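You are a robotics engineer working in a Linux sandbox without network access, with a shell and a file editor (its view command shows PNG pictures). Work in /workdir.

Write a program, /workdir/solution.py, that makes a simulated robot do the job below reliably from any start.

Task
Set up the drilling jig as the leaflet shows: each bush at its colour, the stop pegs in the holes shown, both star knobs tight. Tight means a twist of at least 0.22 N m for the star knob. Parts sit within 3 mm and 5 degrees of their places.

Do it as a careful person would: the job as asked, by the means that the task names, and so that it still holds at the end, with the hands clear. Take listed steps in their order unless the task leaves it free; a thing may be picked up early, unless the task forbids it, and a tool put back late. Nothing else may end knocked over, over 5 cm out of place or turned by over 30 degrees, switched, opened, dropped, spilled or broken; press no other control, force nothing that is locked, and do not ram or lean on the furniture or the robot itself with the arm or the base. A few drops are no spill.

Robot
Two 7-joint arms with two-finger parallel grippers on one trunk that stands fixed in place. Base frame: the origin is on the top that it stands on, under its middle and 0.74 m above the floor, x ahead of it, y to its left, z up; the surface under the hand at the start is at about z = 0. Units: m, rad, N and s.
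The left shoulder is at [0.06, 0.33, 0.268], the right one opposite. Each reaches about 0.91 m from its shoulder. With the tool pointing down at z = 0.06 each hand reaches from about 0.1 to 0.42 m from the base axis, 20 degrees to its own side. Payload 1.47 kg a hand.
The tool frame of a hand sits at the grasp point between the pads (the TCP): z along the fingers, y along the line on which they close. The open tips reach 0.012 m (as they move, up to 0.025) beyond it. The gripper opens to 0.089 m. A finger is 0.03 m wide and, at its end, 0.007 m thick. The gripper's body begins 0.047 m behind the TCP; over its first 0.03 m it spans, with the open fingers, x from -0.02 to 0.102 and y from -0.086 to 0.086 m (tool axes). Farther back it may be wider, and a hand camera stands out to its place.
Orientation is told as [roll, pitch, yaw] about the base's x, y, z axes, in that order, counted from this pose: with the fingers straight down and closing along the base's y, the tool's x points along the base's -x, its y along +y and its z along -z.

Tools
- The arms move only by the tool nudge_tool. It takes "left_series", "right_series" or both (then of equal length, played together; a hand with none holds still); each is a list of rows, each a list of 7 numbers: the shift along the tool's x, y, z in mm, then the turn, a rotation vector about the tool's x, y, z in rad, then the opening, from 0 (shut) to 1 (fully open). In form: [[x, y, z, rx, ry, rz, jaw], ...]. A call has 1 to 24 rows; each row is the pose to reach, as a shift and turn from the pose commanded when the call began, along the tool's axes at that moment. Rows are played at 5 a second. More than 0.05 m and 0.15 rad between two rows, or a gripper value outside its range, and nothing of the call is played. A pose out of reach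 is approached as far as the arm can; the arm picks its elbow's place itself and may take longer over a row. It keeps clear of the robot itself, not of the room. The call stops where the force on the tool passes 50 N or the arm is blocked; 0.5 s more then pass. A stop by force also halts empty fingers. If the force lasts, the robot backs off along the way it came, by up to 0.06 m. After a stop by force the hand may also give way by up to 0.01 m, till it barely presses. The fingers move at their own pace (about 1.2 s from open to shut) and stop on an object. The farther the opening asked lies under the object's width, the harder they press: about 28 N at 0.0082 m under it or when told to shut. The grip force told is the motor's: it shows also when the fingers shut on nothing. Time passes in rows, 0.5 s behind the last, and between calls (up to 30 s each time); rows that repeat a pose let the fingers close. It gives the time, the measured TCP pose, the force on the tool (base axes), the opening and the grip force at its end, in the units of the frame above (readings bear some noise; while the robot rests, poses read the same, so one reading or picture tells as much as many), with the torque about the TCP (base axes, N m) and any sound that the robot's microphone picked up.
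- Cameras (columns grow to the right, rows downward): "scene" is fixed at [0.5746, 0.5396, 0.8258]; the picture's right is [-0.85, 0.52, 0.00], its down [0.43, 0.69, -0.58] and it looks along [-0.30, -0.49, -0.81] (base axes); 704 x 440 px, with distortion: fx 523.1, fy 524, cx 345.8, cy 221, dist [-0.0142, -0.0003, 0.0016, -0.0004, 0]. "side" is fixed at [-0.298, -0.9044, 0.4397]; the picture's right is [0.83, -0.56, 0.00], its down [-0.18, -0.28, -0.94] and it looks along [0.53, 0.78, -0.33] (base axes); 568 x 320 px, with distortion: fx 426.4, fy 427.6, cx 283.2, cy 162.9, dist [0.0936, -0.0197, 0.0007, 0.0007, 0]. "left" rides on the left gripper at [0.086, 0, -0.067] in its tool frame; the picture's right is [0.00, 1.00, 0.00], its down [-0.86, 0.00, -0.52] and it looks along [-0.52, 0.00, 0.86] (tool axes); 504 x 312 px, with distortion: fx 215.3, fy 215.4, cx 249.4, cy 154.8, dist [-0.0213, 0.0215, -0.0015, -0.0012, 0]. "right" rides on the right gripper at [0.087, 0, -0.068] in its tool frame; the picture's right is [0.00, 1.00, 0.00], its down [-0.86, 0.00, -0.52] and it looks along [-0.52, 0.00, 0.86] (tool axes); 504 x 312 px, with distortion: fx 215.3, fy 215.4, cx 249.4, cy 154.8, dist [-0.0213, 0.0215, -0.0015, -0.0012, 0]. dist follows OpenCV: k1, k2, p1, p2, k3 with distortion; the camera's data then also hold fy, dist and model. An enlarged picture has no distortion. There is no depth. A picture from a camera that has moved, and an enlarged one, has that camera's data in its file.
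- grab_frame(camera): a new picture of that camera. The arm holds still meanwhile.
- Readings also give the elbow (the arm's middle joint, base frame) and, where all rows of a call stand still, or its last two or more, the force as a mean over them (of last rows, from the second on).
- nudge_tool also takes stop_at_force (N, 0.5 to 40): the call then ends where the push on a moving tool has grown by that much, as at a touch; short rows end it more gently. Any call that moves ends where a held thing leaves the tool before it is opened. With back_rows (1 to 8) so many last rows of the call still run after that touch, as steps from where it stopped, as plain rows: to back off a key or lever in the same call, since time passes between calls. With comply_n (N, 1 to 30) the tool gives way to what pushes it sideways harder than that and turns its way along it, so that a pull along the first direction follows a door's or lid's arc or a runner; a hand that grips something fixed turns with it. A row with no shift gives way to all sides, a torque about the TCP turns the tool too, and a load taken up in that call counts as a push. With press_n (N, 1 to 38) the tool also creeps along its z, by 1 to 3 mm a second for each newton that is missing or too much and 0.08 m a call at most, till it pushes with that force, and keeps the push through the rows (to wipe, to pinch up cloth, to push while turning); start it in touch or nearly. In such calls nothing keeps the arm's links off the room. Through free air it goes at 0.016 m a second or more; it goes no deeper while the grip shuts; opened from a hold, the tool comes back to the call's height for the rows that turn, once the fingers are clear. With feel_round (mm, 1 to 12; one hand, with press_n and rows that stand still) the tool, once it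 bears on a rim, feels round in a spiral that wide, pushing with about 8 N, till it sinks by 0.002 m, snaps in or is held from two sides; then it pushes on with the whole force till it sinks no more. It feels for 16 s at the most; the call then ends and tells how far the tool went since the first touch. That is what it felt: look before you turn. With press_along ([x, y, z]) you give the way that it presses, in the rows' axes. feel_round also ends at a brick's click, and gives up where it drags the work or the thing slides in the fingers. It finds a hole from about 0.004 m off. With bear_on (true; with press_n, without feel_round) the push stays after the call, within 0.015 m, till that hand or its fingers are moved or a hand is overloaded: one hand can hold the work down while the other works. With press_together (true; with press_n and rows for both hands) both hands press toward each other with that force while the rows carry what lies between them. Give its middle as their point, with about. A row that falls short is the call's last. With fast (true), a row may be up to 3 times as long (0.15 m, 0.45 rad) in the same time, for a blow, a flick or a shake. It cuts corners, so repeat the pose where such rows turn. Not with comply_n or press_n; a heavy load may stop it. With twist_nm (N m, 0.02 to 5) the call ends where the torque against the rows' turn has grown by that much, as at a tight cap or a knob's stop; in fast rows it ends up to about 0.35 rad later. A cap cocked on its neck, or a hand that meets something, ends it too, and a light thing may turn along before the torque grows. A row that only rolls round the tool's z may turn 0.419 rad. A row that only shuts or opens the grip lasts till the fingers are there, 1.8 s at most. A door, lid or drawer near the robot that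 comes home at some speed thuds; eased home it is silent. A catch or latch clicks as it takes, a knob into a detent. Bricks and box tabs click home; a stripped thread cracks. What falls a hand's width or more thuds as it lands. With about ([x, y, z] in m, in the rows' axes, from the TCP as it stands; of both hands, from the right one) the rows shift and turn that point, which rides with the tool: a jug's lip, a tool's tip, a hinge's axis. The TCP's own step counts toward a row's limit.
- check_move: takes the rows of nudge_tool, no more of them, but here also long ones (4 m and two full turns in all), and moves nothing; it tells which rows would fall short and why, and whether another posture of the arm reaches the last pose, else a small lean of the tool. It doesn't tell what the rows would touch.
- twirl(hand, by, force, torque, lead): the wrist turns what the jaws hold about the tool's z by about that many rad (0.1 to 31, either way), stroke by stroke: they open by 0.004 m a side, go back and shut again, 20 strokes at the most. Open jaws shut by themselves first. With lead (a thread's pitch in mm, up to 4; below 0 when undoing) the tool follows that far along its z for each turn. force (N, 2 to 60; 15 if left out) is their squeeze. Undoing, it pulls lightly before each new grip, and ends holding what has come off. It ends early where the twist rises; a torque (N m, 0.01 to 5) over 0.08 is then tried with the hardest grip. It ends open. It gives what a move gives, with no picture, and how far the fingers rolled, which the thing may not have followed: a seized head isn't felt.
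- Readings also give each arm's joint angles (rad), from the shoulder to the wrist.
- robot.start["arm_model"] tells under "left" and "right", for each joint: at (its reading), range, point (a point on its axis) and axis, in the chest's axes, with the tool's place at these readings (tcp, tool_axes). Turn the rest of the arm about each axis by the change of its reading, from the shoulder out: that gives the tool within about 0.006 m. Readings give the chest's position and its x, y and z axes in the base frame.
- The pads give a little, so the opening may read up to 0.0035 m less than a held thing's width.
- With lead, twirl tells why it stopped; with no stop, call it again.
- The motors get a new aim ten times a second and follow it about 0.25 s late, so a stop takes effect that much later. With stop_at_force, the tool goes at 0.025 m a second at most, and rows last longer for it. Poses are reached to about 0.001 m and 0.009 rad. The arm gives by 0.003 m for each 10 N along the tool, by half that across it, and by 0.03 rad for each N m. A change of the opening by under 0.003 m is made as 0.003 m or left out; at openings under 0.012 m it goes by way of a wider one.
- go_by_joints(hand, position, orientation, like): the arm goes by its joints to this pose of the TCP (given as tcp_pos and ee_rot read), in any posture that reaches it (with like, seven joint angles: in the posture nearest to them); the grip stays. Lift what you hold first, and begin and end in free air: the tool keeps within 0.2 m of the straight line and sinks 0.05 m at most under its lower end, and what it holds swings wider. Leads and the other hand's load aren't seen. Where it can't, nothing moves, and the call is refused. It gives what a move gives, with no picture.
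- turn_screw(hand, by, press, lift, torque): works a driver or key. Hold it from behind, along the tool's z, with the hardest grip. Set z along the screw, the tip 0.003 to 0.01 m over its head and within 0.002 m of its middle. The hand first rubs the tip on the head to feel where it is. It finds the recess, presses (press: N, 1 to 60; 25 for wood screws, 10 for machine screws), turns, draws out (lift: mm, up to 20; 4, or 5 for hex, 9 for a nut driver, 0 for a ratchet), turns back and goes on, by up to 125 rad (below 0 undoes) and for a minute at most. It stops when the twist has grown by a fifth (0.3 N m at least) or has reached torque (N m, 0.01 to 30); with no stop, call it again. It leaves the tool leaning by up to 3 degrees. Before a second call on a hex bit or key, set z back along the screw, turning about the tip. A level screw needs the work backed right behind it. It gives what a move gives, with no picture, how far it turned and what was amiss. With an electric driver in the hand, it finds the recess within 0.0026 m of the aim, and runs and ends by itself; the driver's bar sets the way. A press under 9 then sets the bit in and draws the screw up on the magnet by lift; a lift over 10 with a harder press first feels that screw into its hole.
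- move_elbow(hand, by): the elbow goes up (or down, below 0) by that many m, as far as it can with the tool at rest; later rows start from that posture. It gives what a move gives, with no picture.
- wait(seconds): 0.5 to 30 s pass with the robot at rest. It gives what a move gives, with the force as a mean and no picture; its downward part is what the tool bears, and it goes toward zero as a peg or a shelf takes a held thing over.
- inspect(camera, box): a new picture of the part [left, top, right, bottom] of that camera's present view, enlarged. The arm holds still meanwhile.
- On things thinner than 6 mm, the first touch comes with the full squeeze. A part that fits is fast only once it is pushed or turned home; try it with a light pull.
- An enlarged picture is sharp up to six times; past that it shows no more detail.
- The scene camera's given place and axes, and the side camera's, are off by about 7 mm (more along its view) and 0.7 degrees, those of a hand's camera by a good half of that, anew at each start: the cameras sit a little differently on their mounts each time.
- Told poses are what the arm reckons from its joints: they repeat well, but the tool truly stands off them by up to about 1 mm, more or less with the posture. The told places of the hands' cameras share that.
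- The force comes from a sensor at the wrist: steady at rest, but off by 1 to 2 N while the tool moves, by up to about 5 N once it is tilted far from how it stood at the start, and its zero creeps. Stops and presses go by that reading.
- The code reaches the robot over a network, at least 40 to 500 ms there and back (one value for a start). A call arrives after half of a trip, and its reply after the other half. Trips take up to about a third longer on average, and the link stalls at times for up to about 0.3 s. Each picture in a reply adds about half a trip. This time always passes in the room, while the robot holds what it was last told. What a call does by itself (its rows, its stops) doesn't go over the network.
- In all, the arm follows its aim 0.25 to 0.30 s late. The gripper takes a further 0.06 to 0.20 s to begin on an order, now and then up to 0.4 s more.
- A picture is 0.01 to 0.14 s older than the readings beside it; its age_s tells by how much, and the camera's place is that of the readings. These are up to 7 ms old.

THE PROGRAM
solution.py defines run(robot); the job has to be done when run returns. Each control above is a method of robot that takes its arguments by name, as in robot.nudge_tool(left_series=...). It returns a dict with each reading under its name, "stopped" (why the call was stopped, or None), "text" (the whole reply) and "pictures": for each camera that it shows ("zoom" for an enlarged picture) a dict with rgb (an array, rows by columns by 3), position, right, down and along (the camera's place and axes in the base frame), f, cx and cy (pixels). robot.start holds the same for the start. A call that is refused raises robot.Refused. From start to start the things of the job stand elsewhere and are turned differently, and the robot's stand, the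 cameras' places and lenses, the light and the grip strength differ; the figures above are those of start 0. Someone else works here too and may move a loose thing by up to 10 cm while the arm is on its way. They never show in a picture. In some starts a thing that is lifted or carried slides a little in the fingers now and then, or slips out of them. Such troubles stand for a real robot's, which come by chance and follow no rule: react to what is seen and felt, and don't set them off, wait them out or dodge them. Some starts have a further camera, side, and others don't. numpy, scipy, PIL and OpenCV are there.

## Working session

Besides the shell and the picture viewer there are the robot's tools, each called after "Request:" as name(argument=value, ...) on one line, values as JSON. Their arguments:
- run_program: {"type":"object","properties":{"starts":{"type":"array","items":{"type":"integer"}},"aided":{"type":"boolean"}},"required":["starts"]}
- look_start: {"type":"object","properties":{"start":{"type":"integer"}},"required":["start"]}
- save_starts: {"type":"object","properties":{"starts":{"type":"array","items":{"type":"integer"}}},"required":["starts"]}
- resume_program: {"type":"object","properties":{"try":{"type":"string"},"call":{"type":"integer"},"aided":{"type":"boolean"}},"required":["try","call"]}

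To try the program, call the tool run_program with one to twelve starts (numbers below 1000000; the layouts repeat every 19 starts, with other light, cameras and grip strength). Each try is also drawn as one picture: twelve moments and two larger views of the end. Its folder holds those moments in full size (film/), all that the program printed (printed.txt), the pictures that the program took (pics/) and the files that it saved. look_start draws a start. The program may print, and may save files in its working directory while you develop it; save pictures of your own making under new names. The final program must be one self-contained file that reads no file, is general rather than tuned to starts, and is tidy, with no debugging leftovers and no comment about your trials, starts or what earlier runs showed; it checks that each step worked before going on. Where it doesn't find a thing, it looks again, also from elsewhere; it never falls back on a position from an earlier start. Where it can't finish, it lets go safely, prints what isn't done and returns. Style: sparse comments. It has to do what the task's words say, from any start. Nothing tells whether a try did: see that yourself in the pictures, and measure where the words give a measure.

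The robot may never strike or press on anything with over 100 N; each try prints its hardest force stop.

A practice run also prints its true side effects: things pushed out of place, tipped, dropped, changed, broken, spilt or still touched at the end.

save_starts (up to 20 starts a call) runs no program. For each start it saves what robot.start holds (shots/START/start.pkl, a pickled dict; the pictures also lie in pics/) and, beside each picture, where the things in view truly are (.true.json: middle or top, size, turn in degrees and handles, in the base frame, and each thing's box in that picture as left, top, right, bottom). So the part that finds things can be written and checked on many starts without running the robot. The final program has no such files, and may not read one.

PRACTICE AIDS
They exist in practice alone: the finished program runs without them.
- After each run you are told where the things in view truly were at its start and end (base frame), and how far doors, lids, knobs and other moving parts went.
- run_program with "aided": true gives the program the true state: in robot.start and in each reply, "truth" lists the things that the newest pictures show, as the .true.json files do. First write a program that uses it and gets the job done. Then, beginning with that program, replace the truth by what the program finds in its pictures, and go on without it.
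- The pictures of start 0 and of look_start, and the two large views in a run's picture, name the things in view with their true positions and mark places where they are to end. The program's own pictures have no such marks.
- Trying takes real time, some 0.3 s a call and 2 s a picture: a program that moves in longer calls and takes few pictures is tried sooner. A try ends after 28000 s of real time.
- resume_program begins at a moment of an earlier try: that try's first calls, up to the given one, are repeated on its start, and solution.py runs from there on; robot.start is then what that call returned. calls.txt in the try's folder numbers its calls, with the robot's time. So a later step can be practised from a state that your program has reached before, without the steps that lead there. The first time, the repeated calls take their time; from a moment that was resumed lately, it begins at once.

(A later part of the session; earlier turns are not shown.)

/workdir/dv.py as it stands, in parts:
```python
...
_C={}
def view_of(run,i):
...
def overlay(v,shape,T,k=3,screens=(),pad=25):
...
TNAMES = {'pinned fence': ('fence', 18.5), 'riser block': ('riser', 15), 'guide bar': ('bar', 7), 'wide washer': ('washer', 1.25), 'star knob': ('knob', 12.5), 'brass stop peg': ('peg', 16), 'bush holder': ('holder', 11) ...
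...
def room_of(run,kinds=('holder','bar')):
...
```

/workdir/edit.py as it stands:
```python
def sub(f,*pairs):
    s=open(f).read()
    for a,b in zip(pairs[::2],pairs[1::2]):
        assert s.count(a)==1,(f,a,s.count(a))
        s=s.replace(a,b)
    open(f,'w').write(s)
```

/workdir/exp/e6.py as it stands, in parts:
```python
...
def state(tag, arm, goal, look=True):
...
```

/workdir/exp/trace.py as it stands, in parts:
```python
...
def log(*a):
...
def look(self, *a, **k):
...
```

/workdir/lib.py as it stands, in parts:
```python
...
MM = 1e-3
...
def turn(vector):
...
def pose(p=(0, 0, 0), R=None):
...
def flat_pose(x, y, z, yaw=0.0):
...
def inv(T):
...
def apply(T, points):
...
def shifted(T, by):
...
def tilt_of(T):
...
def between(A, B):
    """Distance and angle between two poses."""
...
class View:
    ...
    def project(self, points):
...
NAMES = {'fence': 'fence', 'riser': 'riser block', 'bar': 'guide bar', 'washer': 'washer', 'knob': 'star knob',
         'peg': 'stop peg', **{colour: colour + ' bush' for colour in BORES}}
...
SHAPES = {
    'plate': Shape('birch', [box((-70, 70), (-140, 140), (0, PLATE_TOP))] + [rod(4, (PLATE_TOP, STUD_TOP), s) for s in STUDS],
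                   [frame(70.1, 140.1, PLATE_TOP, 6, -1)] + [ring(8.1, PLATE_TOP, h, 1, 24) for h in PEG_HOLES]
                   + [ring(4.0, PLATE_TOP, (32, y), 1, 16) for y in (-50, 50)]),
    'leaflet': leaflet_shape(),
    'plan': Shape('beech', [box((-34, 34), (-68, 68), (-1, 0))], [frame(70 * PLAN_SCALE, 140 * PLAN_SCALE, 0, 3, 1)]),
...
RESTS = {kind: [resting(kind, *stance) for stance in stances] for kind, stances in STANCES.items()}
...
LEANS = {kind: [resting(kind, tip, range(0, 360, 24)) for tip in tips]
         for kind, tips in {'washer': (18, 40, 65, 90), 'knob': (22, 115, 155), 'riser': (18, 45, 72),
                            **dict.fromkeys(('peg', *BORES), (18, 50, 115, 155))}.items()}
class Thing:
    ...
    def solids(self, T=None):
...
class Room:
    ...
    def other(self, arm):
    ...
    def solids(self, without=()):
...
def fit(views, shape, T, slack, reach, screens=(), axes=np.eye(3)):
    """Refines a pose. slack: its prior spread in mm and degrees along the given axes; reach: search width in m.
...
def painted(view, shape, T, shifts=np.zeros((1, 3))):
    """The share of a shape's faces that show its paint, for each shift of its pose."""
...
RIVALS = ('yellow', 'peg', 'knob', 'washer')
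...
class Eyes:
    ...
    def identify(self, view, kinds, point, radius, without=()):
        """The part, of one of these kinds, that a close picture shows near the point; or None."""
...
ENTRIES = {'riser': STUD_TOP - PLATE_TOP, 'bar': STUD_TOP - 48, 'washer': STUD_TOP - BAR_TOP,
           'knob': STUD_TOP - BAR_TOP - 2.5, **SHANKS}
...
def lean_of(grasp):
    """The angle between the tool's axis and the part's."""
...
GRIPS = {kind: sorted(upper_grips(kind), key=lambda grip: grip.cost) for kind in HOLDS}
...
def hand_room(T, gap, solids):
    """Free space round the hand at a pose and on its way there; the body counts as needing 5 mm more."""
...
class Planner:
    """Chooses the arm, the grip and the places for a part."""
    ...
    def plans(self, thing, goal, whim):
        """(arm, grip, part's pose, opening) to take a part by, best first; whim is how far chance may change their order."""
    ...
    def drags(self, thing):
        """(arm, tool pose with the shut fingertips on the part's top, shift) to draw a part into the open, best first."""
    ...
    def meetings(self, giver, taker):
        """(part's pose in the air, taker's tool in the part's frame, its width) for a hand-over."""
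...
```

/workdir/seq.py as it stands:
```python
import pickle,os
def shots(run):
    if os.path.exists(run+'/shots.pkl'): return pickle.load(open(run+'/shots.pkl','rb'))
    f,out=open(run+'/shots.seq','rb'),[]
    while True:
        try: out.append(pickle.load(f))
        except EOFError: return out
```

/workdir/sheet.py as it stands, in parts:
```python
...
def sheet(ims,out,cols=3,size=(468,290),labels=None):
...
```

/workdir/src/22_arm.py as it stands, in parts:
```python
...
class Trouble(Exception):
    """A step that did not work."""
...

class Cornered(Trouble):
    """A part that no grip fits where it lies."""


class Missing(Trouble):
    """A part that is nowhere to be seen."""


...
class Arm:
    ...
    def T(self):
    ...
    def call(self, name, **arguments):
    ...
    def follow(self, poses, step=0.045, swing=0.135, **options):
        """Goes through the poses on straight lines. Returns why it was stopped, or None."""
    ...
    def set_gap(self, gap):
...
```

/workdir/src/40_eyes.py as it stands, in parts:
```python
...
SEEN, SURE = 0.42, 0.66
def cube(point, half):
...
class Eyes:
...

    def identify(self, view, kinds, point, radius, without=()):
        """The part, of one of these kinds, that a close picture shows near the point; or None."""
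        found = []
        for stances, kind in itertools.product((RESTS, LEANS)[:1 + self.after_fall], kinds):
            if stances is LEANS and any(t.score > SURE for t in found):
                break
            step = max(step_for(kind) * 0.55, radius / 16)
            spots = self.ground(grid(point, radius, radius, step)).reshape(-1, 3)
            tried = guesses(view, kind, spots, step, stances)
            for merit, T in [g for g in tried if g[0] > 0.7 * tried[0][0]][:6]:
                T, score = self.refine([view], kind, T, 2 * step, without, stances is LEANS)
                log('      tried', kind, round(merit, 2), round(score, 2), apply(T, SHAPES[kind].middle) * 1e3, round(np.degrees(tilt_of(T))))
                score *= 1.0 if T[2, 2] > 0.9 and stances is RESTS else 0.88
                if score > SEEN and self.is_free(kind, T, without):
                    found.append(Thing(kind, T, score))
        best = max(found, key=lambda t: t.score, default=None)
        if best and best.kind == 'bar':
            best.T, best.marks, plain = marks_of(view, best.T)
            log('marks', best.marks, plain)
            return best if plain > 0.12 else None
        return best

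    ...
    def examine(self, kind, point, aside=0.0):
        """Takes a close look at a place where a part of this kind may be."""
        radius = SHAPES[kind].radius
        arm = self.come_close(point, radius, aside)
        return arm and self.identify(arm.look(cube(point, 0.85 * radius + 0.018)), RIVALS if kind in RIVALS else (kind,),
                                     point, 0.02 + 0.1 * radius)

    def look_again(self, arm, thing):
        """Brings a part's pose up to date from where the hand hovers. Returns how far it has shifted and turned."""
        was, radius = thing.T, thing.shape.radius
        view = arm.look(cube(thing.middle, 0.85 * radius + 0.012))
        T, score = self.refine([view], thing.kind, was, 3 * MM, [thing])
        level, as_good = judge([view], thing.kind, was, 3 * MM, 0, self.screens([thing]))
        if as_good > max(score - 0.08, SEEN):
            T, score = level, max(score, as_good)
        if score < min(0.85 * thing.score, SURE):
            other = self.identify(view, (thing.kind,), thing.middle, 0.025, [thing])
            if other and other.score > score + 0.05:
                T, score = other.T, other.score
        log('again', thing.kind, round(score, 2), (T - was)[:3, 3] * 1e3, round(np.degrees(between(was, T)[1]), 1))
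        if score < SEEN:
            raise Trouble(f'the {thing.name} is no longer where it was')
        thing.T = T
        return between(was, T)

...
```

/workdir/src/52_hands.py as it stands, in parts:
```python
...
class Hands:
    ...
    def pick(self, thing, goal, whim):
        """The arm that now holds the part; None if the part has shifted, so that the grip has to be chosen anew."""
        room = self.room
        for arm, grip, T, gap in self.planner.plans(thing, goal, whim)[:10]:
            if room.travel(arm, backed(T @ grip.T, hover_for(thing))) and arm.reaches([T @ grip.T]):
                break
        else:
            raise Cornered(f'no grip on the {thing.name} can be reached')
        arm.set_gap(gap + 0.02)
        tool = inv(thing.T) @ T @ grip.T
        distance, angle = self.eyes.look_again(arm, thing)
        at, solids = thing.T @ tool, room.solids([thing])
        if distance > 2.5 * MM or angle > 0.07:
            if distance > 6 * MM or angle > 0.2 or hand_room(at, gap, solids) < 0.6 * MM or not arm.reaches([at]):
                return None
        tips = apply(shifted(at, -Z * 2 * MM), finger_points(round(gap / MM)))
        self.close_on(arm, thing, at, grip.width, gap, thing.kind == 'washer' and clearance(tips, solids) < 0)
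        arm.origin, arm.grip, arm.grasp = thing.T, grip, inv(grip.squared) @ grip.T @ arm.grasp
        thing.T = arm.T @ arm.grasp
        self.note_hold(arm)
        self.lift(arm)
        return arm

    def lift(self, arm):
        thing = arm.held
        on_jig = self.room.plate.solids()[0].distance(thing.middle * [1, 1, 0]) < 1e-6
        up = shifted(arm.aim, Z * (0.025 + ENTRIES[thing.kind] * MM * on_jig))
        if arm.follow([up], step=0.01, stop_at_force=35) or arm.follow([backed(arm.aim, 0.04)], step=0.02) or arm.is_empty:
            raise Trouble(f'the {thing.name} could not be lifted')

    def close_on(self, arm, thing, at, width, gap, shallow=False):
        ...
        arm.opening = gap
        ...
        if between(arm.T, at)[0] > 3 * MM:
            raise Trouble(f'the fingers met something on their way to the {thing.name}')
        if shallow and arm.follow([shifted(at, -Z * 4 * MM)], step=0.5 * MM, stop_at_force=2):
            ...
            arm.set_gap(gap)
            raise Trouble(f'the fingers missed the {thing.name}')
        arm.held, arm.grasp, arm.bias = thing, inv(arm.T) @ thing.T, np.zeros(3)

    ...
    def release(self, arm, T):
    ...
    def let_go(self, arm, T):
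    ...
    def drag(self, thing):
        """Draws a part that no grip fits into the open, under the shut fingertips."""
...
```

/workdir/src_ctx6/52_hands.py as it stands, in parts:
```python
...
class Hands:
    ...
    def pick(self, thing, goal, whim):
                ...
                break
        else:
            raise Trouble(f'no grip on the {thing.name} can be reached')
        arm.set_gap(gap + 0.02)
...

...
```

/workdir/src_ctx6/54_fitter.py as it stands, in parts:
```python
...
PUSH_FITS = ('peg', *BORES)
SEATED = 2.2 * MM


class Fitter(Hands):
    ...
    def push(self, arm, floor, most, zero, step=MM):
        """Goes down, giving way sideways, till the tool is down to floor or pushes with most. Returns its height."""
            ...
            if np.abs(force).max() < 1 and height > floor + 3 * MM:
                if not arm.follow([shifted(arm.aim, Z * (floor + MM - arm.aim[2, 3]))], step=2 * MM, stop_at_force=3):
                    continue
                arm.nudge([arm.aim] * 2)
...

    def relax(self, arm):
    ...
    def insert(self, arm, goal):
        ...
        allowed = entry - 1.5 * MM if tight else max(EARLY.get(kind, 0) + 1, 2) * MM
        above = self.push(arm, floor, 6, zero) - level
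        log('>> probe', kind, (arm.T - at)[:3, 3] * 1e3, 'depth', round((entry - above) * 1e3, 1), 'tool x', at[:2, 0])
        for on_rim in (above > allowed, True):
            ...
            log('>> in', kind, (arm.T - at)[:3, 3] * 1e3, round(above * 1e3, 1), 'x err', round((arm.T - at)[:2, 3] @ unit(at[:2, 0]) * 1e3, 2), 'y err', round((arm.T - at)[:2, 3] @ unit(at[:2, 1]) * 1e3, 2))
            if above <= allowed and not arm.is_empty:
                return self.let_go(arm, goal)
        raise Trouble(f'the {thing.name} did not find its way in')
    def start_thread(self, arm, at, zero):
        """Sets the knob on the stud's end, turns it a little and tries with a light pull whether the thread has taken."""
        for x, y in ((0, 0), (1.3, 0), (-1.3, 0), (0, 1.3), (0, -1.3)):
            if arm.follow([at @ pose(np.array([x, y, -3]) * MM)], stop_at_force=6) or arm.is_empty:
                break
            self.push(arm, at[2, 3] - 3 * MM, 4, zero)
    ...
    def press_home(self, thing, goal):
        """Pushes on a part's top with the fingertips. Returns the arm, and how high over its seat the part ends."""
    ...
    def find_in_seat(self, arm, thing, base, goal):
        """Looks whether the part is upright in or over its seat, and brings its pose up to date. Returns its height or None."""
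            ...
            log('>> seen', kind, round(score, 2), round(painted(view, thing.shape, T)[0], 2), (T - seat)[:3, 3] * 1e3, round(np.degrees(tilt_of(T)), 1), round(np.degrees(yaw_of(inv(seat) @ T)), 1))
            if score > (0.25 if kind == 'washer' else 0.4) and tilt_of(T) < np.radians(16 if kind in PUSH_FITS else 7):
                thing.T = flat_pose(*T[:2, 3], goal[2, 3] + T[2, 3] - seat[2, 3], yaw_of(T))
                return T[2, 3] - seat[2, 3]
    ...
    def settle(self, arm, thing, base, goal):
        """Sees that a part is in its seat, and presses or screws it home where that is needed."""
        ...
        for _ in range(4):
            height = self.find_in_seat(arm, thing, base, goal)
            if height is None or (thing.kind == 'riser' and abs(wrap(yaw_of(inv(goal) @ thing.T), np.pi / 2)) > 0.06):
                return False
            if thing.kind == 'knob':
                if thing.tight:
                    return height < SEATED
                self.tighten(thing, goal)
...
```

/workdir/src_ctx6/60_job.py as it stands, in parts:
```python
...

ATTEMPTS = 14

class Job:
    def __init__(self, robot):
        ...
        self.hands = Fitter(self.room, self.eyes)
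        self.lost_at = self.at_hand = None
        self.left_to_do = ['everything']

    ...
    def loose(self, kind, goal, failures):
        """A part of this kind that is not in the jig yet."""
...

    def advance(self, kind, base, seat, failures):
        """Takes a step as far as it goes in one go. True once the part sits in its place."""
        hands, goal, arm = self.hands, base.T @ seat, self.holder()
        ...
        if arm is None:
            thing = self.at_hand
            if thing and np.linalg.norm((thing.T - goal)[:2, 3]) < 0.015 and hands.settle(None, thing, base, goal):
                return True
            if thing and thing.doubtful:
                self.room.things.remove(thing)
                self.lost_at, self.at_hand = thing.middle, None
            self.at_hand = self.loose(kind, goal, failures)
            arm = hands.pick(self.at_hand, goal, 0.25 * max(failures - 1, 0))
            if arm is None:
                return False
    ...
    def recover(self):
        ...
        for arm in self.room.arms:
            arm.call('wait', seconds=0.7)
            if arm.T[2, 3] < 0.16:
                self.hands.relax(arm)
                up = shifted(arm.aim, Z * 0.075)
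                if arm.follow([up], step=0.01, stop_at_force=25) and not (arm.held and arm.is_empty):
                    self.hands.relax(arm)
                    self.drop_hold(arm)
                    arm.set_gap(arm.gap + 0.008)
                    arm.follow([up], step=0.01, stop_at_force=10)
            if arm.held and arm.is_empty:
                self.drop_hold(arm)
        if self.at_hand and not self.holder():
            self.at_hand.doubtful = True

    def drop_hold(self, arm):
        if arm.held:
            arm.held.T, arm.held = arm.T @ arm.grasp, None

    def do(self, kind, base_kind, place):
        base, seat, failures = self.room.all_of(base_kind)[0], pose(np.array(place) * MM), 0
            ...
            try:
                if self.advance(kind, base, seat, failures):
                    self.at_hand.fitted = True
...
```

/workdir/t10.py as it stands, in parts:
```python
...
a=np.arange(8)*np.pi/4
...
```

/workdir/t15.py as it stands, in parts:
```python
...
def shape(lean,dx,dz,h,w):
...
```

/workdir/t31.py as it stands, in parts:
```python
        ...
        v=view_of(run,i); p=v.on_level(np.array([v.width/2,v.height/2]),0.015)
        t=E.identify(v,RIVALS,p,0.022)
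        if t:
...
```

```bash
cd /workdir && cat > ed.py <<'E'
from edit import sub
sub('src/54_fitter.py',
"SEATED = 2.2 * MM\n", "SEATED = 2.2 * MM\nFEELERS = [pose(np.array([x, y, -3]) * MM) for x, y in ((0, 0), (1.3, 0), (-1.3, 0), (0, 1.3), (0, -1.3))]\n",
"step=2 * MM, stop_at_force=3):\n                    continue", "step=2 * MM, stop_at_force=min(3, most)):\n                    continue",
'''        above = self.push(arm, floor, 6, zero) - level
''',
'''        for feeler in FEELERS if arm.shallow else ():
            arm.follow([shifted(at, Z * entry) @ feeler])
            if self.push(arm, floor, 2, zero) - level <= allowed or arm.is_empty:
                break
        if arm.shallow:
            self.relax(arm)
            return self.let_go(arm, goal)
        above = self.push(arm, floor, 6, zero) - level
''',
"            if above <= allowed and not arm.is_empty:\n", "            if above <= allowed or arm.is_empty:\n",
'''        for x, y in ((0, 0), (1.3, 0), (-1.3, 0), (0, 1.3), (0, -1.3)):
            if arm.follow([at @ pose(np.array([x, y, -3]) * MM)], stop_at_force=6) or arm.is_empty:
''',
'''        for feeler in FEELERS:
            if arm.follow([at @ feeler], stop_at_force=6) or arm.is_empty:
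''',
'''            if score > (0.25 if kind == 'washer' else 0.4) and tilt_of(T) < np.radians(16 if kind in PUSH_FITS else 7):
''',
'''            if score > 0.4 and tilt_of(T) < np.radians(16 if kind in PUSH_FITS else 7):
''',
'''            height = self.find_in_seat(arm, thing, base, goal)
''',
'''            height = self.find_in_seat(arm, thing, base, goal)
            if thing.kind == 'washer' and (height is None or abs(height) > SEATED):
                thing.T = shifted(goal, Z * ENTRIES['washer'] * MM)
                above, thing.T = self.press_home(thing, goal)[1], goal
                return abs(above) < 1.4 * MM
''')

sub('src/60_job.py',
"ATTEMPTS = 14", "ATTEMPTS = 16",
'''    def advance(self, kind, base, seat, failures):
''',
'''    def is_home(self, base, goal):
        thing = self.at_hand
        return np.linalg.norm((thing.T - goal)[:2, 3]) < 0.015 and self.hands.settle(None, thing, base, goal)

    def advance(self, kind, base, seat, attempt, failures):
''',
'''            thing = self.at_hand
            if thing and np.linalg.norm((thing.T - goal)[:2, 3]) < 0.015 and hands.settle(None, thing, base, goal):
                return True
            if thing and thing.doubtful:
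                self.room.things.remove(thing)
                self.lost_at, self.at_hand = thing.middle, None
            self.at_hand = self.loose(kind, goal, failures)
            arm = hands.pick(self.at_hand, goal, 0.25 * max(failures - 1, 0))
''',
'''            if self.at_hand and self.at_hand.doubtful:
                if self.is_home(base, goal):
                    return True
                self.room.things.remove(self.at_hand)
                self.lost_at, self.at_hand = self.at_hand.middle, None
            self.at_hand = self.loose(kind, goal, failures)
            if self.is_home(base, goal):
                return True
            if self.misses >= 2:
                self.misses = 0
                hands.drag(self.at_hand)
                raise Trouble(f'the {NAMES[kind]} had to be drawn into the open')
            self.misses += 1
            arm = hands.pick(self.at_hand, goal, 0.25 * max(failures - 1, attempt - 3, 0))
            self.misses = 0
''',
'''            arm.call('wait', seconds=0.7)
            if arm.T[2, 3] < 0.16:
                self.hands.relax(arm)
                up = shifted(arm.aim, Z * 0.075)
                if arm.follow([up], step=0.01, stop_at_force=25) and not (arm.held and arm.is_empty):
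                    self.hands.relax(arm)
                    self.drop_hold(arm)
                    arm.set_gap(arm.gap + 0.008)
                    arm.follow([up], step=0.01, stop_at_force=10)
            if arm.held and arm.is_empty:
                self.drop_hold(arm)
''',
'''            arm.call('wait', seconds=0.7)
            self.hands.relax(arm)
            if arm.held and arm.is_empty:
                self.hands.release(arm, arm.T @ arm.grasp)
            up = shifted(arm.aim, Z * 0.075)
            if arm.T[2, 3] < 0.16 and arm.follow([up], step=0.01, stop_at_force=25 if arm.held else 10):
                self.hands.relax(arm)
                if arm.held:
                    self.hands.release(arm, arm.T @ arm.grasp)
                else:
                    arm.set_gap(arm.gap + 0.008)
                arm.follow([up], step=0.01, stop_at_force=10)
''',
'''    def drop_hold(self, arm):
        if arm.held:
            arm.held.T, arm.held = arm.T @ arm.grasp, None

''', '',
"        self.at_hand = None\n        for attempt", "        self.at_hand, self.misses = None, 0\n        for attempt",
"self.advance(kind, base, seat, failures):", "self.advance(kind, base, seat, attempt, failures):",
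"        self.left_to_do = ['everything']", "        self.left_to_do, self.misses = ['everything'], 0")
sub('src/22_arm.py', '''class Cornered(Trouble):
    """A part that no grip fits where it lies."""


''', '')
sub('src/52_hands.py', "raise Cornered(", "raise Trouble(")
E
python3 ed.py && ./mk exp/trace.py && sed -n 45,125p src/60_job.py
```

```text
2262 solution.py
            things = [t for t in room.all_of(kind) if not t.fitted]
            if things:
                return sorted(things, key=lambda t: np.linalg.norm(t.middle - goal[:3, 3]))[failures // 5 % len(things)]
        raise Missing(f'a {NAMES[kind]} was not found')

    def holder(self):
        return next((arm for arm in self.room.arms if arm.held), None)

    def is_home(self, base, goal):
        thing = self.at_hand
        return np.linalg.norm((thing.T - goal)[:2, 3]) < 0.015 and self.hands.settle(None, thing, base, goal)

    def advance(self, kind, base, seat, attempt, failures):
        """Takes a step as far as it goes in one go. True once the part sits in its place."""
        hands, goal, arm = self.hands, base.T @ seat, self.holder()
        regrip = arm is not None and failures % 3 == 0
        if arm is None:
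            if self.at_hand and self.at_hand.doubtful:
                if self.is_home(base, goal):
                    return True
                self.room.things.remove(self.at_hand)
                self.lost_at, self.at_hand = self.at_hand.middle, None
            self.at_hand = self.loose(kind, goal, failures)
            if self.is_home(base, goal):
                return True
            if self.misses >= 2:
                self.misses = 0
                hands.drag(self.at_hand)
                raise Trouble(f'the {NAMES[kind]} had to be drawn into the open')
            self.misses += 1
            arm = hands.pick(self.at_hand, goal, 0.25 * max(failures - 1, attempt - 3, 0))
            self.misses = 0
            if arm is None:
                return False
        regrip |= arm.grip in SHIFTS[kind]
        if lean_of(arm.grasp) > 1.1 and not regrip:
            arm = hands.hand_over(arm)
        seen = None if regrip else hands.bring(arm, base, seat)
        if seen is None:
            hands.set_down(arm, goal)
            return False
        hands.insert(arm, seen)
        if not hands.settle(arm, self.at_hand, base, goal):
            self.at_hand.tight = False
            raise Trouble(f'the {NAMES[kind]} does not sit in its place')
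        return True

    def recover(self):
        """Draws the hands back. A part that will not come along is let go."""
        for arm in self.room.arms:
            arm.call('wait', seconds=0.7)
            self.hands.relax(arm)
            if arm.held and arm.is_empty:
                self.hands.release(arm, arm.T @ arm.grasp)
            up = shifted(arm.aim, Z * 0.075)
            if arm.T[2, 3] < 0.16 and arm.follow([up], step=0.01, stop_at_force=25 if arm.held else 10):
                self.hands.relax(arm)
                if arm.held:
                    self.hands.release(arm, arm.T @ arm.grasp)
                else:
                    arm.set_gap(arm.gap + 0.008)
                arm.follow([up], step=0.01, stop_at_force=10)
        if self.at_hand and not self.holder():
            self.at_hand.doubtful = True

    def do(self, kind, base_kind, place):
        base, seat, failures = self.room.all_of(base_kind)[0], pose(np.array(place) * MM), 0
        self.at_hand, self.misses = None, 0
        for attempt in range(ATTEMPTS):
            log('STEP', kind, place, attempt)
            try:
                if self.advance(kind, base, seat, attempt, failures):
                    self.at_hand.fitted = True
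                    return
            except Missing:
                raise
            except Trouble as trouble:
                print(f'Trying again: {trouble}.'); log('TROUBLE', trouble)
                failures += 1
                self.recover()
        raise Trouble(f'the {NAMES[kind]} could not be put in its place')
```

```bash
cd /workdir && cat > ed.py <<'E'
from edit import sub
sub('src/22_arm.py',
'''class Missing(Trouble):''', '''class Cornered(Trouble):
    """A part that the fingers cannot get hold of where it lies."""


class Missing(Trouble):''')
sub('src/52_hands.py', "raise Trouble(f'no grip on", "raise Cornered(f'no grip on",
"raise Trouble(f'the fingers met something", "raise Cornered(f'the fingers met something",
"raise Trouble(f'the fingers missed", "raise Cornered(f'the fingers missed")
sub('src/60_job.py',
"            if self.misses >= 2:\n", "            if self.misses >= (2 if self.at_hand.kind == 'washer' or tilt_of(self.at_hand.T) > 0.1 else 3):\n",
"            self.misses += 1\n", "",
"            self.misses = 0\n            if arm is None:\n                return False\n", "            if arm is None:\n                return False\n            self.misses = 0\n",
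"                failures += 1\n", "                failures += 1\n                self.misses += isinstance(trouble, Cornered)\n")
E
python3 ed.py && ./mk exp/trace.py && cat > t36.py <<'E'
from dv import *
import time
room,E=room_of('021_start150',None)
v=view_of('021_start150',34); f=E.identify(v,('fence',),np.array([.49,-.054,.01]),0.028); room.things.append(f)
P=Planner(room); lib.log=print
goal=room.plate.T@pose((.032,0,.005))
t=time.time(); pp=P.plans(f,goal,0); print(time.time()-t)
for arm,g,T,gap in pp[:6]:
    print(arm.side, g.T[:3,3]*1e3, round(g.cost,2), lean_of(g.T), gap, hand_room(T@g.T,gap,room.solids([f])))
t=time.time()
for arm,at,way in itertools.islice(P.drags(f),4): print(arm.side,at[:3,3]*1e3,at[:3,2],way*1e3,time.time()-t)
arm,g,T,gap=pp[0]; arm.held=f; arm.grasp=inv(g.squared); arm.width=g.width; arm.state[arm.side+'_finger_gap']=g.width
t=time.time()
for T,take,w in itertools.islice(P.meetings(arm,room.other(arm)),3): print(T[:3,3],take[:3,3]*1e3,w,time.time()-t)
print({k:len(v) for k,v in GRIPS.items()})
E
python3 t36.py
```

```text
2266 solution.py
plans fence 4 5.88 l g2.00 lean1.70 gap38 r0.522 tw-0.8 | 5.93 r g2.00 lean1.70 gap38 r0.545 tw1.0 | 6.06 r g2.00 lean1.70 gap38 r0.545 tw-2.2
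0.47805094718933105
left [-19.85  73.    22.4 ] 2.0 1.7007963267948965 0.038 0.0015572757609999544
right [-19.85  73.    22.4 ] 2.0 1.7007963267948965 0.038 0.0015572757609999544
right [-19.85  73.    22.4 ] 2.0 1.7007963267948965 0.038 0.0015572757609999544
left [-19.85  73.    22.4 ] 2.0 1.7007963267948965 0.038 0.0015572757609999544
left [490.09 -53.64  42.49] [ 0.  0. -1.] [ 0. 85.  0.] 0.1366136074066162
left [490.09 -53.64  42.49] [ 0.  0. -1.] [ 0. 85.  0.] 0.1839885711669922
left [490.09 -53.64  42.49] [ 0.  0. -1.] [ 0. 85.  0.] 0.2264721393585205
right [490.09 -53.64  42.49] [ 0.  0. -1.] [ 0. 85.  0.] 0.287311315536499
[0.36 0.   0.38] [ 0.   0.  43.1] 0.018000000000000002 0.17504167556762695
[0.36 0.   0.38] [ 0.   0.  43.1] 0.018000000000000002 0.19873809814453125
[0.36 0.   0.38] [ 0.   0.  48.1] 0.018000000000000002 0.21462392807006836
{'fence': 140, 'riser': 98, 'bar': 160, 'washer': 61, 'knob': 60, 'peg': 60, 'red': 60, 'yellow': 60, 'green': 60, 'blue': 60}
```

```bash
cd /workdir && cat > t37.py <<'E'
# loose parts in odd poses: identify on close pictures that show them
from dv import *
import dv,glob,time
for run in sys.argv[1:]:
    room,E=room_of(run,('holder',)); view_of(run,0); S=dv._C[run]
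    room2,_=room_of(run,None); room.stands=room2.stands; E.after_fall=True
    stock=[int(l.split()[3]) for l in open(f'runs/{run}/log.txt').read().split('STOCK')[0].split('\n') if 'picture' in l][-1]
    for i,s in enumerate(S):
        if i<=stock or not s['tag'].endswith(('examine','look_again')): continue
        v=view_of(run,i); out=[]
        room.things=[t for t in room.things if t.kind in('plate','holder')]
        for x in v.truth or []:
            if x['name']=='guide bar' and abs(x['centre'][2]-.055)<.002:
                b=Thing('bar',flat_pose(*x['centre'][:2],.048,np.radians(x['yaw']+90))); b.fitted=True; room.things.append(b)
        for x in v.truth or []:
            k=TNAMES.get(x['name'],(0,))[0]
            if k in(0,'holder','bar','fence'): continue
            c=np.array(x['centre']); px=v.project(c)
            if np.linalg.norm(px-[v.width/2,v.height/2])>90: continue
            odd=5<x['tilt']<175 and not(70<x['tilt']<100 and k!='washer' and k!='knob') or (k=='washer' and abs(c[2]-.023)>.002)
            if not odd: continue
            t0=time.time(); t=E.identify(v,RIVALS if k in RIVALS else (k,),c+[.004,-.003,0],0.022)
            r='-' if not t else f"{t.kind} {t.score:.2f} tilt {np.degrees(tilt_of(t.T)):.0f} err {(apply(t.T,[0,0,TNAMES[x['name']][1]*MM])-c)*1e3}"
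            print(run[-3:],i,s['tag'].split('.')[1],k,(c*1e3).round(),x['tilt'],'->',r,f'{time.time()-t0:.0f}s',flush=True)
E
(python3 t37.py 022_start152 022_start155 022_start158 022_start163 > tmp/o1.txt 2>&1 & python3 t37.py 022_start165 022_start167 022_start168 022_start169 021_start147 021_start136 > tmp/o2.txt 2>&1; wait; cat tmp/o1.txt tmp/o2.txt | cut -c1-150)
```

```text
155 93 examine washer [323. 260.   1.] 0 -> washer 0.92 tilt 0 err [ 0.56 -0.56  0.25] 1s
155 94 look_again washer [323. 260.   1.] 0 -> washer 0.92 tilt 0 err [ 0.37 -0.57  0.25] 1s
155 96 examine washer [346. 270.   1.] 0 -> washer 0.76 tilt 0 err [0.06 0.51 0.25] 1s
155 97 look_again washer [346. 270.   1.] 0 -> washer 0.66 tilt 0 err [0.04 0.43 0.25] 2s
155 102 examine washer [347. 278.   1.] 0 -> - 2s
155 103 examine washer [347. 278.   1.] 0 -> - 1s
155 105 examine washer [347. 278.   1.] 0 -> - 2s
155 106 examine washer [347. 278.   1.] 0 -> washer 0.48 tilt 0 err [0.44 0.36 0.25] 2s
155 115 examine washer [347. 278.   1.] 0 -> - 2s
155 116 examine washer [347. 278.   1.] 0 -> - 2s
155 117 examine washer [347. 278.   1.] 0 -> yellow 0.48 tilt 85 err [-3.78 19.83  8.89] 2s
155 118 examine washer [347. 278.   1.] 0 -> - 2s
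155 121 examine washer [347. 278.   1.] 0 -> yellow 0.46 tilt 95 err [-2.84 22.82 12.1 ] 2s
155 131 examine washer [347. 278.   1.] 0 -> - 1s
155 132 examine washer [347. 278.   1.] 0 -> yellow 0.43 tilt 93 err [-21.78 -20.53  11.38] 2s
155 135 examine washer [347. 278.   1.] 0 -> - 2s
155 145 examine washer [347. 278.   1.] 0 -> washer 0.44 tilt 86 err [-3.64 -0.47 10.98] 2s
155 146 examine washer [347. 278.   1.] 0 -> - 2s
155 151 examine washer [347. 278.   1.] 0 -> washer 0.88 tilt 0 err [0.27 0.25 0.25] 1s
155 152 examine washer [301. 328.  13.] 180 -> washer 0.85 tilt 0 err [ 0.37 -0.38  0.25] 1s
155 154 examine washer [301. 328.  13.] 180 -> washer 0.82 tilt 0 err [ 0.79 -0.29  0.25] 1s
155 155 examine washer [301. 328.  13.] 180 -> washer 0.84 tilt 0 err [ 0.79 -0.13  0.25] 1s
155 164 examine washer [301. 328.  13.] 180 -> washer 0.85 tilt 0 err [ 0.25 -0.3   0.25] 1s
155 165 examine washer [301. 328.  13.] 180 -> washer 0.85 tilt 0 err [ 0.21 -0.28  0.25] 1s
155 177 examine washer [301. 328.  13.] 180 -> washer 0.80 tilt 0 err [ 0.59 -0.14  0.25] 1s
155 178 examine washer [301. 328.  13.] 180 -> washer 0.71 tilt 0 err [ 0.44 -0.5   0.25] 1s
155 179 examine washer [301. 328.  13.] 180 -> washer 0.86 tilt 0 err [ 0.29 -0.04  0.25] 2s
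155 191 examine washer [301. 328.  13.] 180 -> washer 0.89 tilt 0 err [ 0.46 -0.08  0.25] 1s
155 192 examine washer [301. 328.  13.] 180 -> washer 0.83 tilt 0 err [ 0.39 -0.31  0.25] 2s
155 193 examine washer [301. 328.  13.] 180 -> washer 0.88 tilt 0 err [0.12 0.03 0.25] 1s
155 197 look_again washer [347. 278.   1.] 0 -> washer 0.75 tilt 0 err [-0.03  0.22  0.25] 1s
155 203 examine washer [301. 328.  13.] 180 -> washer 0.82 tilt 0 err [ 0.18 -0.13  0.25] 1s
155 204 examine washer [301. 328.  13.] 180 -> washer 0.84 tilt 0 err [ 0.55 -0.36  0.25] 1s
155 206 examine washer [301. 328.  13.] 180 -> washer 0.82 tilt 0 err [ 0.63 -0.37  0.25] 1s
155 207 examine washer [301. 328.  13.] 180 -> washer 0.85 tilt 0 err [ 0.38 -0.18  0.25] 1s
155 216 examine washer [301. 328.  13.] 180 -> washer 0.83 tilt 0 err [ 0.24 -0.47  0.25] 1s
155 217 examine washer [301. 328.  13.] 180 -> washer 0.85 tilt 0 err [ 0.41 -0.23  0.25] 1s
155 228 examine washer [301. 328.  13.] 180 -> washer 0.77 tilt 0 err [ 0.32 -0.22  0.25] 1s
155 229 examine washer [301. 328.  13.] 180 -> washer 0.78 tilt 0 err [ 0.23 -0.21  0.25] 1s
155 241 examine washer [301. 328.  13.] 180 -> washer 0.89 tilt 0 err [0.26 0.06 0.25] 1s
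155 242 examine washer [301. 328.  13.] 180 -> washer 0.87 tilt 0 err [ 0.44 -0.04  0.25] 1s
155 243 examine washer [301. 328.  13.] 180 -> washer 0.80 tilt 0 err [ 0.16 -0.53  0.25] 1s
155 247 examine washer [301. 328.  13.] 180 -> washer 0.80 tilt 0 err [ 0.23 -0.08  0.25] 1s
155 249 examine washer [301. 328.  13.] 180 -> washer 0.86 tilt 0 err [ 0.41 -0.5   0.25] 1s
155 256 examine washer [301. 328.  13.] 180 -> washer 0.84 tilt 0 err [ 0.73 -0.18  0.25] 1s
155 259 examine washer [301. 328.  13.] 180 -> washer 0.84 tilt 0 err [ 0.57 -0.31  0.25] 1s
155 260 examine washer [301. 328.  13.] 180 -> washer 0.86 tilt 0 err [ 0.74 -0.11  0.25] 1s
155 270 examine washer [301. 328.  13.] 180 -> washer 0.84 tilt 0 err [ 0.31 -0.42  0.25] 1s
155 271 examine washer [301. 328.  13.] 180 -> washer 0.84 tilt 0 err [ 0.12 -0.19  0.25] 1s
155 290 examine washer [301. 328.  13.] 180 -> washer 0.76 tilt 0 err [ 0.43 -0.51  0.25] 1s
155 291 examine washer [301. 328.  13.] 180 -> washer 0.74 tilt 0 err [ 0.12 -0.44  0.25] 1s
155 303 examine washer [301. 328.  13.] 180 -> washer 0.89 tilt 0 err [ 0.32 -0.11  0.25] 1s
155 304 examine washer [301. 328.  13.] 180 -> washer 0.82 tilt 0 err [ 0.34 -0.46  0.25] 1s
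155 305 examine washer [301. 328.  13.] 180 -> washer 0.87 tilt 0 err [ 0.26 -0.05  0.25] 1s
155 312 examine knob [115. -69.  15.] 55 -> knob 0.67 tilt 55 err [-0.29  0.06 -0.52] 1s
155 313 examine knob [115. -69.  15.] 55 -> knob 0.75 tilt 55 err [-0.09  0.25 -0.47] 1s
155 314 look_again knob [115. -69.  15.] 55 -> knob 0.79 tilt 56 err [ 0.34 -0.16 -0.51] 2s
155 328 examine knob [ 182. -229.   15.] 55 -> knob 0.74 tilt 55 err [-0.12 -0.32 -0.51] 1s
155 329 examine knob [ 182. -229.   15.] 55 -> knob 0.73 tilt 55 err [-0.17 -0.35 -0.52] 1s
155 330 look_again knob [ 182. -229.   15.] 55 -> knob 0.61 tilt 55 err [-0.15 -0.5  -0.51] 3s
155 333 look_again knob [ 182. -230.   15.] 55 -> knob 0.62 tilt 55 err [ 0.23 -0.14 -0.51] 3s
155 336 look_again knob [ 182. -230.   15.] 55 -> knob 0.62 tilt 55 err [ 0.21  0.16 -0.49] 2s
155 339 look_again knob [ 183. -230.   15.] 55 -> knob 0.63 tilt 56 err [-0.53  0.   -0.5 ] 2s
155 342 look_again knob [ 183. -229.   15.] 55 -> knob 0.61 tilt 55 err [-0.33 -0.97 -0.5 ] 2s
155 345 look_again knob [ 183. -230.   15.] 55 -> knob 0.62 tilt 55 err [ 0.11 -0.03 -0.5 ] 2s
155 348 look_again knob [ 183. -229.   15.] 55 -> knob 0.61 tilt 55 err [ 0.19 -0.47 -0.5 ] 2s
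155 351 look_again knob [ 183. -229.   15.] 55 -> knob 0.62 tilt 55 err [-0.19 -0.99 -0.5 ] 2s
158 108 examine washer [219. 431.   1.] 180 -> washer 0.90 tilt 0 err [-0.05 -0.19  0.25] 1s
158 110 examine washer [219. 431.   1.] 180 -> washer 0.88 tilt 0 err [-0.18  0.15  0.25] 1s
158 112 examine washer [219. 431.   1.] 180 -> washer 0.89 tilt 0 err [0.14 0.3  0.25] 2s
158 114 examine washer [219. 431.   1.] 180 -> washer 0.89 tilt 0 err [-0.04  0.08  0.25] 1s
158 116 examine washer [219. 431.   1.] 180 -> washer 0.88 tilt 0 err [-0.06  0.17  0.25] 1s
158 123 examine washer [219. 431.   1.] 180 -> washer 0.88 tilt 0 err [0.06 0.01 0.25] 1s
158 125 examine washer [219. 431.   1.] 180 -> washer 0.87 tilt 0 err [-0.16 -0.04  0.25] 1s
158 127 examine washer [219. 431.   1.] 180 -> washer 0.87 tilt 0 err [-0.16  0.24  0.25] 1s
158 129 examine washer [219. 431.   1.] 180 -> washer 0.89 tilt 0 err [-0.02  0.15  0.25] 1s
158 131 examine washer [219. 431.   1.] 180 -> washer 0.88 tilt 0 err [0.01 0.13 0.25] 1s
158 133 examine washer [219. 431.   1.] 180 -> washer 0.88 tilt 0 err [-0.01  0.1   0.25] 1s
158 135 examine washer [219. 431.   1.] 180 -> washer 0.89 tilt 0 err [ 0.   -0.05  0.25] 1s
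158 137 examine washer [219. 431.   1.] 180 -> washer 0.89 tilt 0 err [-0.06  0.42  0.25] 1s
167 120 examine washer [390. 351.   1.] 0 -> washer 0.80 tilt 0 err [ 0.04 -0.25  0.25] 1s
167 121 look_again washer [390. 351.   1.] 0 -> washer 0.88 tilt 0 err [-0.02 -0.25  0.25] 1s
167 137 examine knob [ 187. -127.   14.] 54 -> knob 0.72 tilt 55 err [0.62 0.31 0.55] 1s
167 138 examine knob [ 187. -127.   14.] 54 -> knob 0.63 tilt 55 err [0.64 0.45 0.58] 3s
167 139 look_again knob [ 187. -127.   14.] 54 -> knob 0.67 tilt 55 err [-0.31 -0.02  0.55] 2s
168 94 examine washer [316. 314.  19.] 0 -> washer 0.95 tilt 0 err [-0.77 -0.55  0.25] 1s
168 95 look_again washer [316. 314.  19.] 0 -> washer 0.92 tilt 0 err [-1.11 -0.42  0.25] 1s
168 96 look_again washer [316. 314.  19.] 0 -> washer 0.88 tilt 0 err [-0.96 -0.24  0.25] 1s
168 99 examine washer [316. 314.  19.] 0 -> washer 0.96 tilt 0 err [-1.58 -0.34  0.25] 1s
168 100 look_again washer [316. 314.  19.] 0 -> washer 0.88 tilt 0 err [-1.19 -0.17  0.25] 1s
168 111 examine washer [317. 333.  19.] 0 -> washer 0.93 tilt 0 err [-0.83 -0.2   0.25] 1s
168 112 look_again washer [317. 333.  19.] 0 -> washer 0.96 tilt 0 err [-0.94 -0.02  0.25] 1s
168 122 examine knob [320. 265.  35.] 90 -> knob 0.55 tilt 90 err [-0.33 -0.76  0.9 ] 3s
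168 123 examine knob [320. 265.  35.] 90 -> knob 0.56 tilt 89 err [-0.58 -0.49  0.75] 3s
168 124 look_again knob [320. 265.  35.] 90 -> knob 0.51 tilt 92 err [ -8.83 -10.08   1.31] 2s
168 127 examine knob [319. 267.  32.] 54 -> washer 0.72 tilt 72 err [ 2.89 -8.66 -6.71] 2s
168 128 examine knob [319. 267.  32.] 54 -> washer 0.47 tilt 64 err [ -6.36 -25.65  -5.18] 2s
168 132 examine knob [319. 267.  32.] 54 -> knob 0.48 tilt 53 err [-0.33  0.11  0.7 ] 2s
168 133 examine knob [319. 267.  32.] 54 -> knob 0.57 tilt 55 err [-0.48 -0.22  0.59] 2s
168 135 examine knob [319. 267.  32.] 54 -> knob 0.58 tilt 54 err [-0.9  -0.35  0.63] 2s
168 136 examine knob [319. 267.  32.] 54 -> washer 0.43 tilt 67 err [-10.31 -22.23  -6.11] 2s
168 138 examine knob [319. 267.  32.] 54 -> - 2s
168 139 examine knob [319. 267.  32.] 54 -> knob 0.57 tilt 55 err [-1.15 -0.12  0.6 ] 2s
168 140 look_again knob [319. 267.  32.] 54 -> knob 0.51 tilt 56 err [0.25 0.57 0.39] 3s
168 141 look_again knob [319. 267.  32.] 54 -> - 2s
168 143 examine knob [319. 267.  32.] 54 -> knob 0.53 tilt 54 err [-0.86 -0.31  0.71] 2s
168 144 examine knob [319. 267.  32.] 54 -> knob 0.59 tilt 54 err [-0.82 -0.38  0.62] 2s
168 145 look_again knob [319. 267.  32.] 54 -> - 2s
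168 196 examine knob [310. 294.  28.] 34 -> knob 0.62 tilt 0 err [-4.46  8.18  2.5 ] 3s
168 197 examine knob [310. 294.  28.] 34 -> knob 0.57 tilt 0 err [-5.04  7.66  2.5 ] 3s
169 243 examine knob [266.  97.  17.] 90 -> knob 0.67 tilt 90 err [ 0.74 -0.6   0.81] 1s
169 244 examine knob [266.  97.  17.] 90 -> knob 0.67 tilt 90 err [ 0.62 -0.02  0.88] 1s
169 246 examine knob [266.  97.  17.] 90 -> knob 0.64 tilt 91 err [0.85 0.23 0.98] 2s
169 255 examine knob [266.  97.  17.] 90 -> - 2s
169 257 examine knob [266.  97.  17.] 90 -> washer 0.43 tilt 62 err [-4.34 12.91  0.44] 2s
169 269 examine knob [266.  97.  17.] 90 -> knob 0.74 tilt 90 err [ 0.85 -0.03  0.89] 1s
169 270 examine knob [266.  97.  17.] 90 -> knob 0.56 tilt 94 err [ 2.49 -3.09  1.54] 2s
169 271 look_again knob [266.  97.  17.] 90 -> knob 0.66 tilt 90 err [ 1.1  -0.89  0.89] 1s
169 282 examine knob [231. -13.  14.] 54 -> knob 0.71 tilt 55 err [0.45 0.68 0.6 ] 1s
169 283 examine knob [231. -13.  14.] 54 -> knob 0.74 tilt 55 err [0.17 0.66 0.62] 1s
169 284 look_again knob [231. -13.  14.] 54 -> knob 0.59 tilt 56 err [-0.09  0.56  0.5 ] 3s
```

```bash
cd /workdir && cat > ed.py <<'E'
from edit import sub
sub('src/40_eyes.py',
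'''    def identify(self, view, kinds, point, radius, without=()):
        """The part, of one of these kinds, that a close picture shows near the point; or None."""
        found = []
        for stances, kind in itertools.product((RESTS, LEANS)[:1 + self.after_fall], kinds):
            if stances is LEANS and any(t.score > SURE for t in found):
                break
''',
'''    def identify(self, view, sought, point, radius, without=()):
        """The sought part, or one like it, that a close picture shows near the point; or None."""
        found = []
        for stances, kind in [(RESTS, kind) for kind in (RIVALS if sought in RIVALS else (sought,))] + [(LEANS, sought)]:
            if stances is LEANS and (not self.after_fall or any(t.score > (SURE if t.kind == sought else 0.5) for t in found)):
                break
''',
'''        return arm and self.identify(arm.look(cube(point, 0.85 * radius + 0.018)), RIVALS if kind in RIVALS else (kind,),
                                     point, 0.02 + 0.1 * radius)
''', '''        return arm and self.identify(arm.look(cube(point, 0.85 * radius + 0.018)), kind, point, 0.02 + 0.1 * radius)
''',
'''            other = self.identify(view, (thing.kind,), thing.middle, 0.025, [thing])
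            if other and other.score > score + 0.05:
''', '''            other = self.identify(view, thing.kind, thing.middle, 0.025, [thing])
            if other and other.kind == thing.kind and other.score > score + 0.05:
''')
E
python3 ed.py && ./mk exp/trace.py && sed -i "s/E.identify(v,RIVALS if k in RIVALS else (k,),/E.identify(v,k,/" t37.py && sed -i "s/E.identify(v,('fence',),/E.identify(v,'fence',/" t36.py && sed -i "s/E.identify(v,RIVALS,/E.identify(v,'washer',/" t31.py && python3 - <<'E'
from dv import *
ims=[];lab=[]
for run,idx in (('022_start155',(102,105,115,146,151)),('022_start168',(124,127,141,145,196)),('022_start169',(255,257))):
    for i in idx:
        v=view_of(run,i); ims.append(np.clip(255*(v.rgb/255.)**0.7,0,255).astype(np.uint8)); lab.append(f'{run[-3:]} {i}')
sheet(ims,'tmp/a.png',4,(400,248),lab)
E
```

```text
2265 solution.py
```

View /workdir/tmp/a.png

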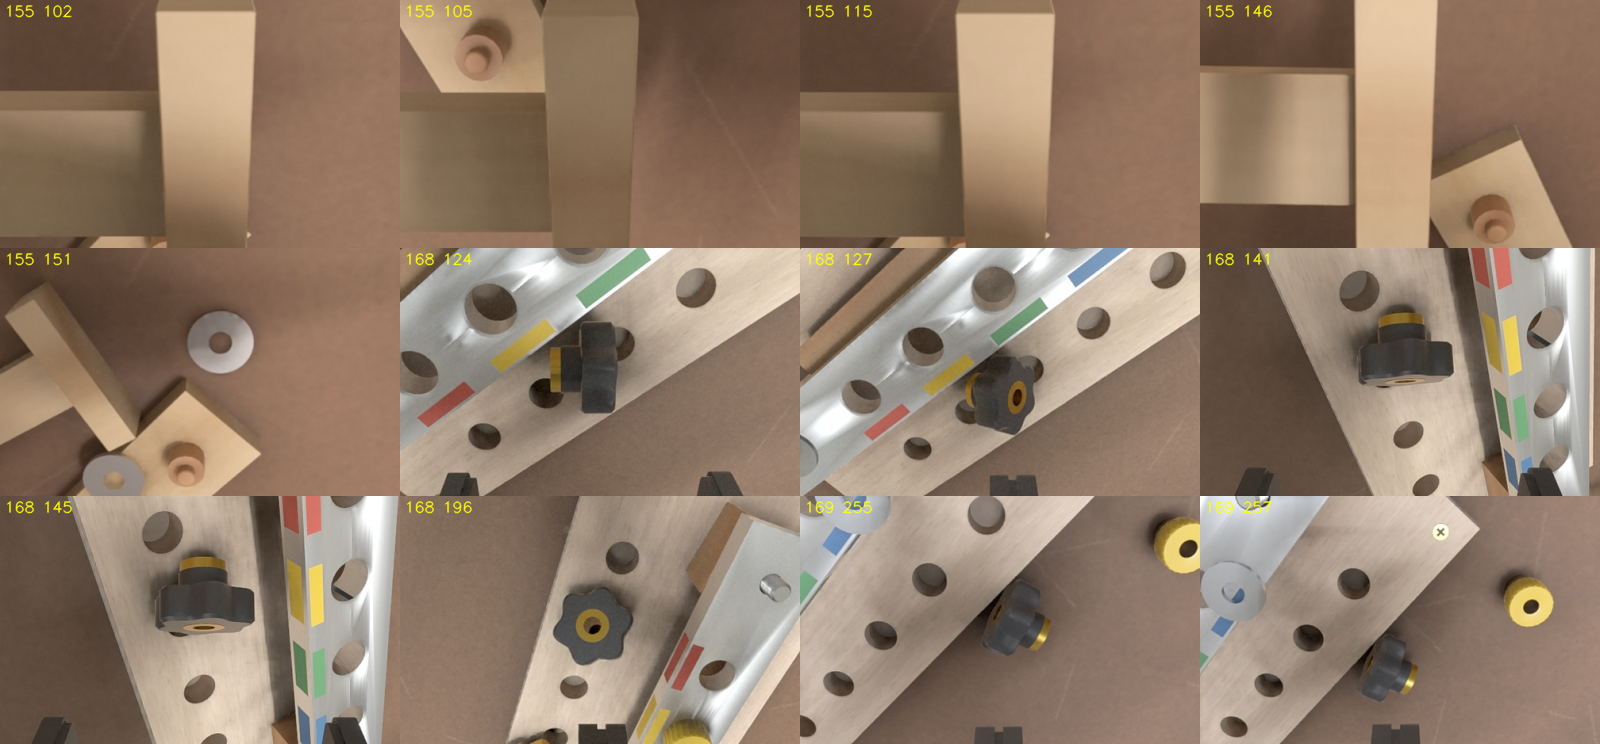

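```bash
cd /workdir && cat > t38.py <<'E'
from dv import *
ims=[];lab=[]
cases=[('022_start168',(124,127,141,145,196)),('022_start169',(255,257,244)),('022_start155',(330,339)),('022_start167',(138,)),('021_start147',())]
for run,idx in cases:
    if not idx: continue
    room,E=room_of(run,('holder',)); E.after_fall=True
    for i in idx:
        v=view_of(run,i)
        x=min([t for t in v.truth if t['name']=='star knob'],key=lambda t:np.linalg.norm(v.project(np.array(t['centre']))-[252,156])); c=np.array(x['centre'])
        best=(None,0)
        for yaw in range(0,360,20):
          for roll in (0,np.pi/6):
            R=turn(Z*np.radians(yaw))@turn(Y*np.radians(x['tilt']))@turn(Z*roll); T=pose(c-R@[0,0,.0125],R)
            f=fit([v],SHAPES['knob'],T,(1,1,1,4,4,8),0.002)
            if f[1]>best[1]: best=f
        t=E.identify(v,'knob',c+[.004,-.003,0],0.022)
        R=best[0][:3,:3]; down=R.T@-Z
        print(run,i,x['tilt'],'best',round(best[1],2),'paint',painted(v,SHAPES['knob'],best[0]),'roll',round(np.degrees(np.arctan2(down[1],down[0]))%60),'low',round(apply(best[0],SHAPES['knob'].hull)[:,2].min()*1e3,1),'ident',t and (t.kind,round(t.score,2),round(np.degrees(tilt_of(t.T))),between(t.T,best[0])[0]*1e3))
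        o=overlay(v,SHAPES['knob'],best[0],5,pad=10); s=max(o.shape[:2]); o=cv2.copyMakeBorder(o,0,s-o.shape[0],0,s-o.shape[1],0); ims.append(o); lab.append(f'{run[-3:]} {i} {best[1]:.2f}')
sheet(ims,'tmp/a.png',4,(400,400),lab)
E
python3 t38.py
```

```text
022_start168 124 90 best 0.54 paint [0.62] roll 30 low 17.3 ident ('knob', 0.51, 92, 13.140344309327448)
022_start168 127 54 best 0.31 paint [0.58] roll 3 low 16.5 ident ('knob', 0.51, 59, 8.426483943433798)
022_start168 141 54 best 0.65 paint [0.65] roll 60 low 17.2 ident None
022_start168 145 54 best 0.65 paint [0.57] roll 33 low 18.1 ident None
022_start168 196 34 best 0.72 paint [0.95] roll 28 low 12.2 ident ('knob', 0.62, 0, 15.9190317064796)
022_start169 255 90 best 0.51 paint [0.87] roll 30 low -1.3 ident None
022_start169 257 90 best 0.5 paint [0.87] roll 30 low -1.2 ident None
022_start169 244 90 best 0.75 paint [0.81] roll 30 low -0.8 ident ('knob', 0.67, 90, 0.8378594392717417)
022_start155 330 55 best 0.7 paint [0.73] roll 30 low 0.7 ident ('knob', 0.61, 55, 0.918207568217113)
022_start155 339 55 best 0.72 paint [0.71] roll 31 low 0.8 ident ('knob', 0.63, 56, 1.0860818357074438)
022_start167 138 54 best 0.69 paint [0.92] roll 30 low -0.5 ident ('knob', 0.63, 55, 0.5632085736184627)
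```

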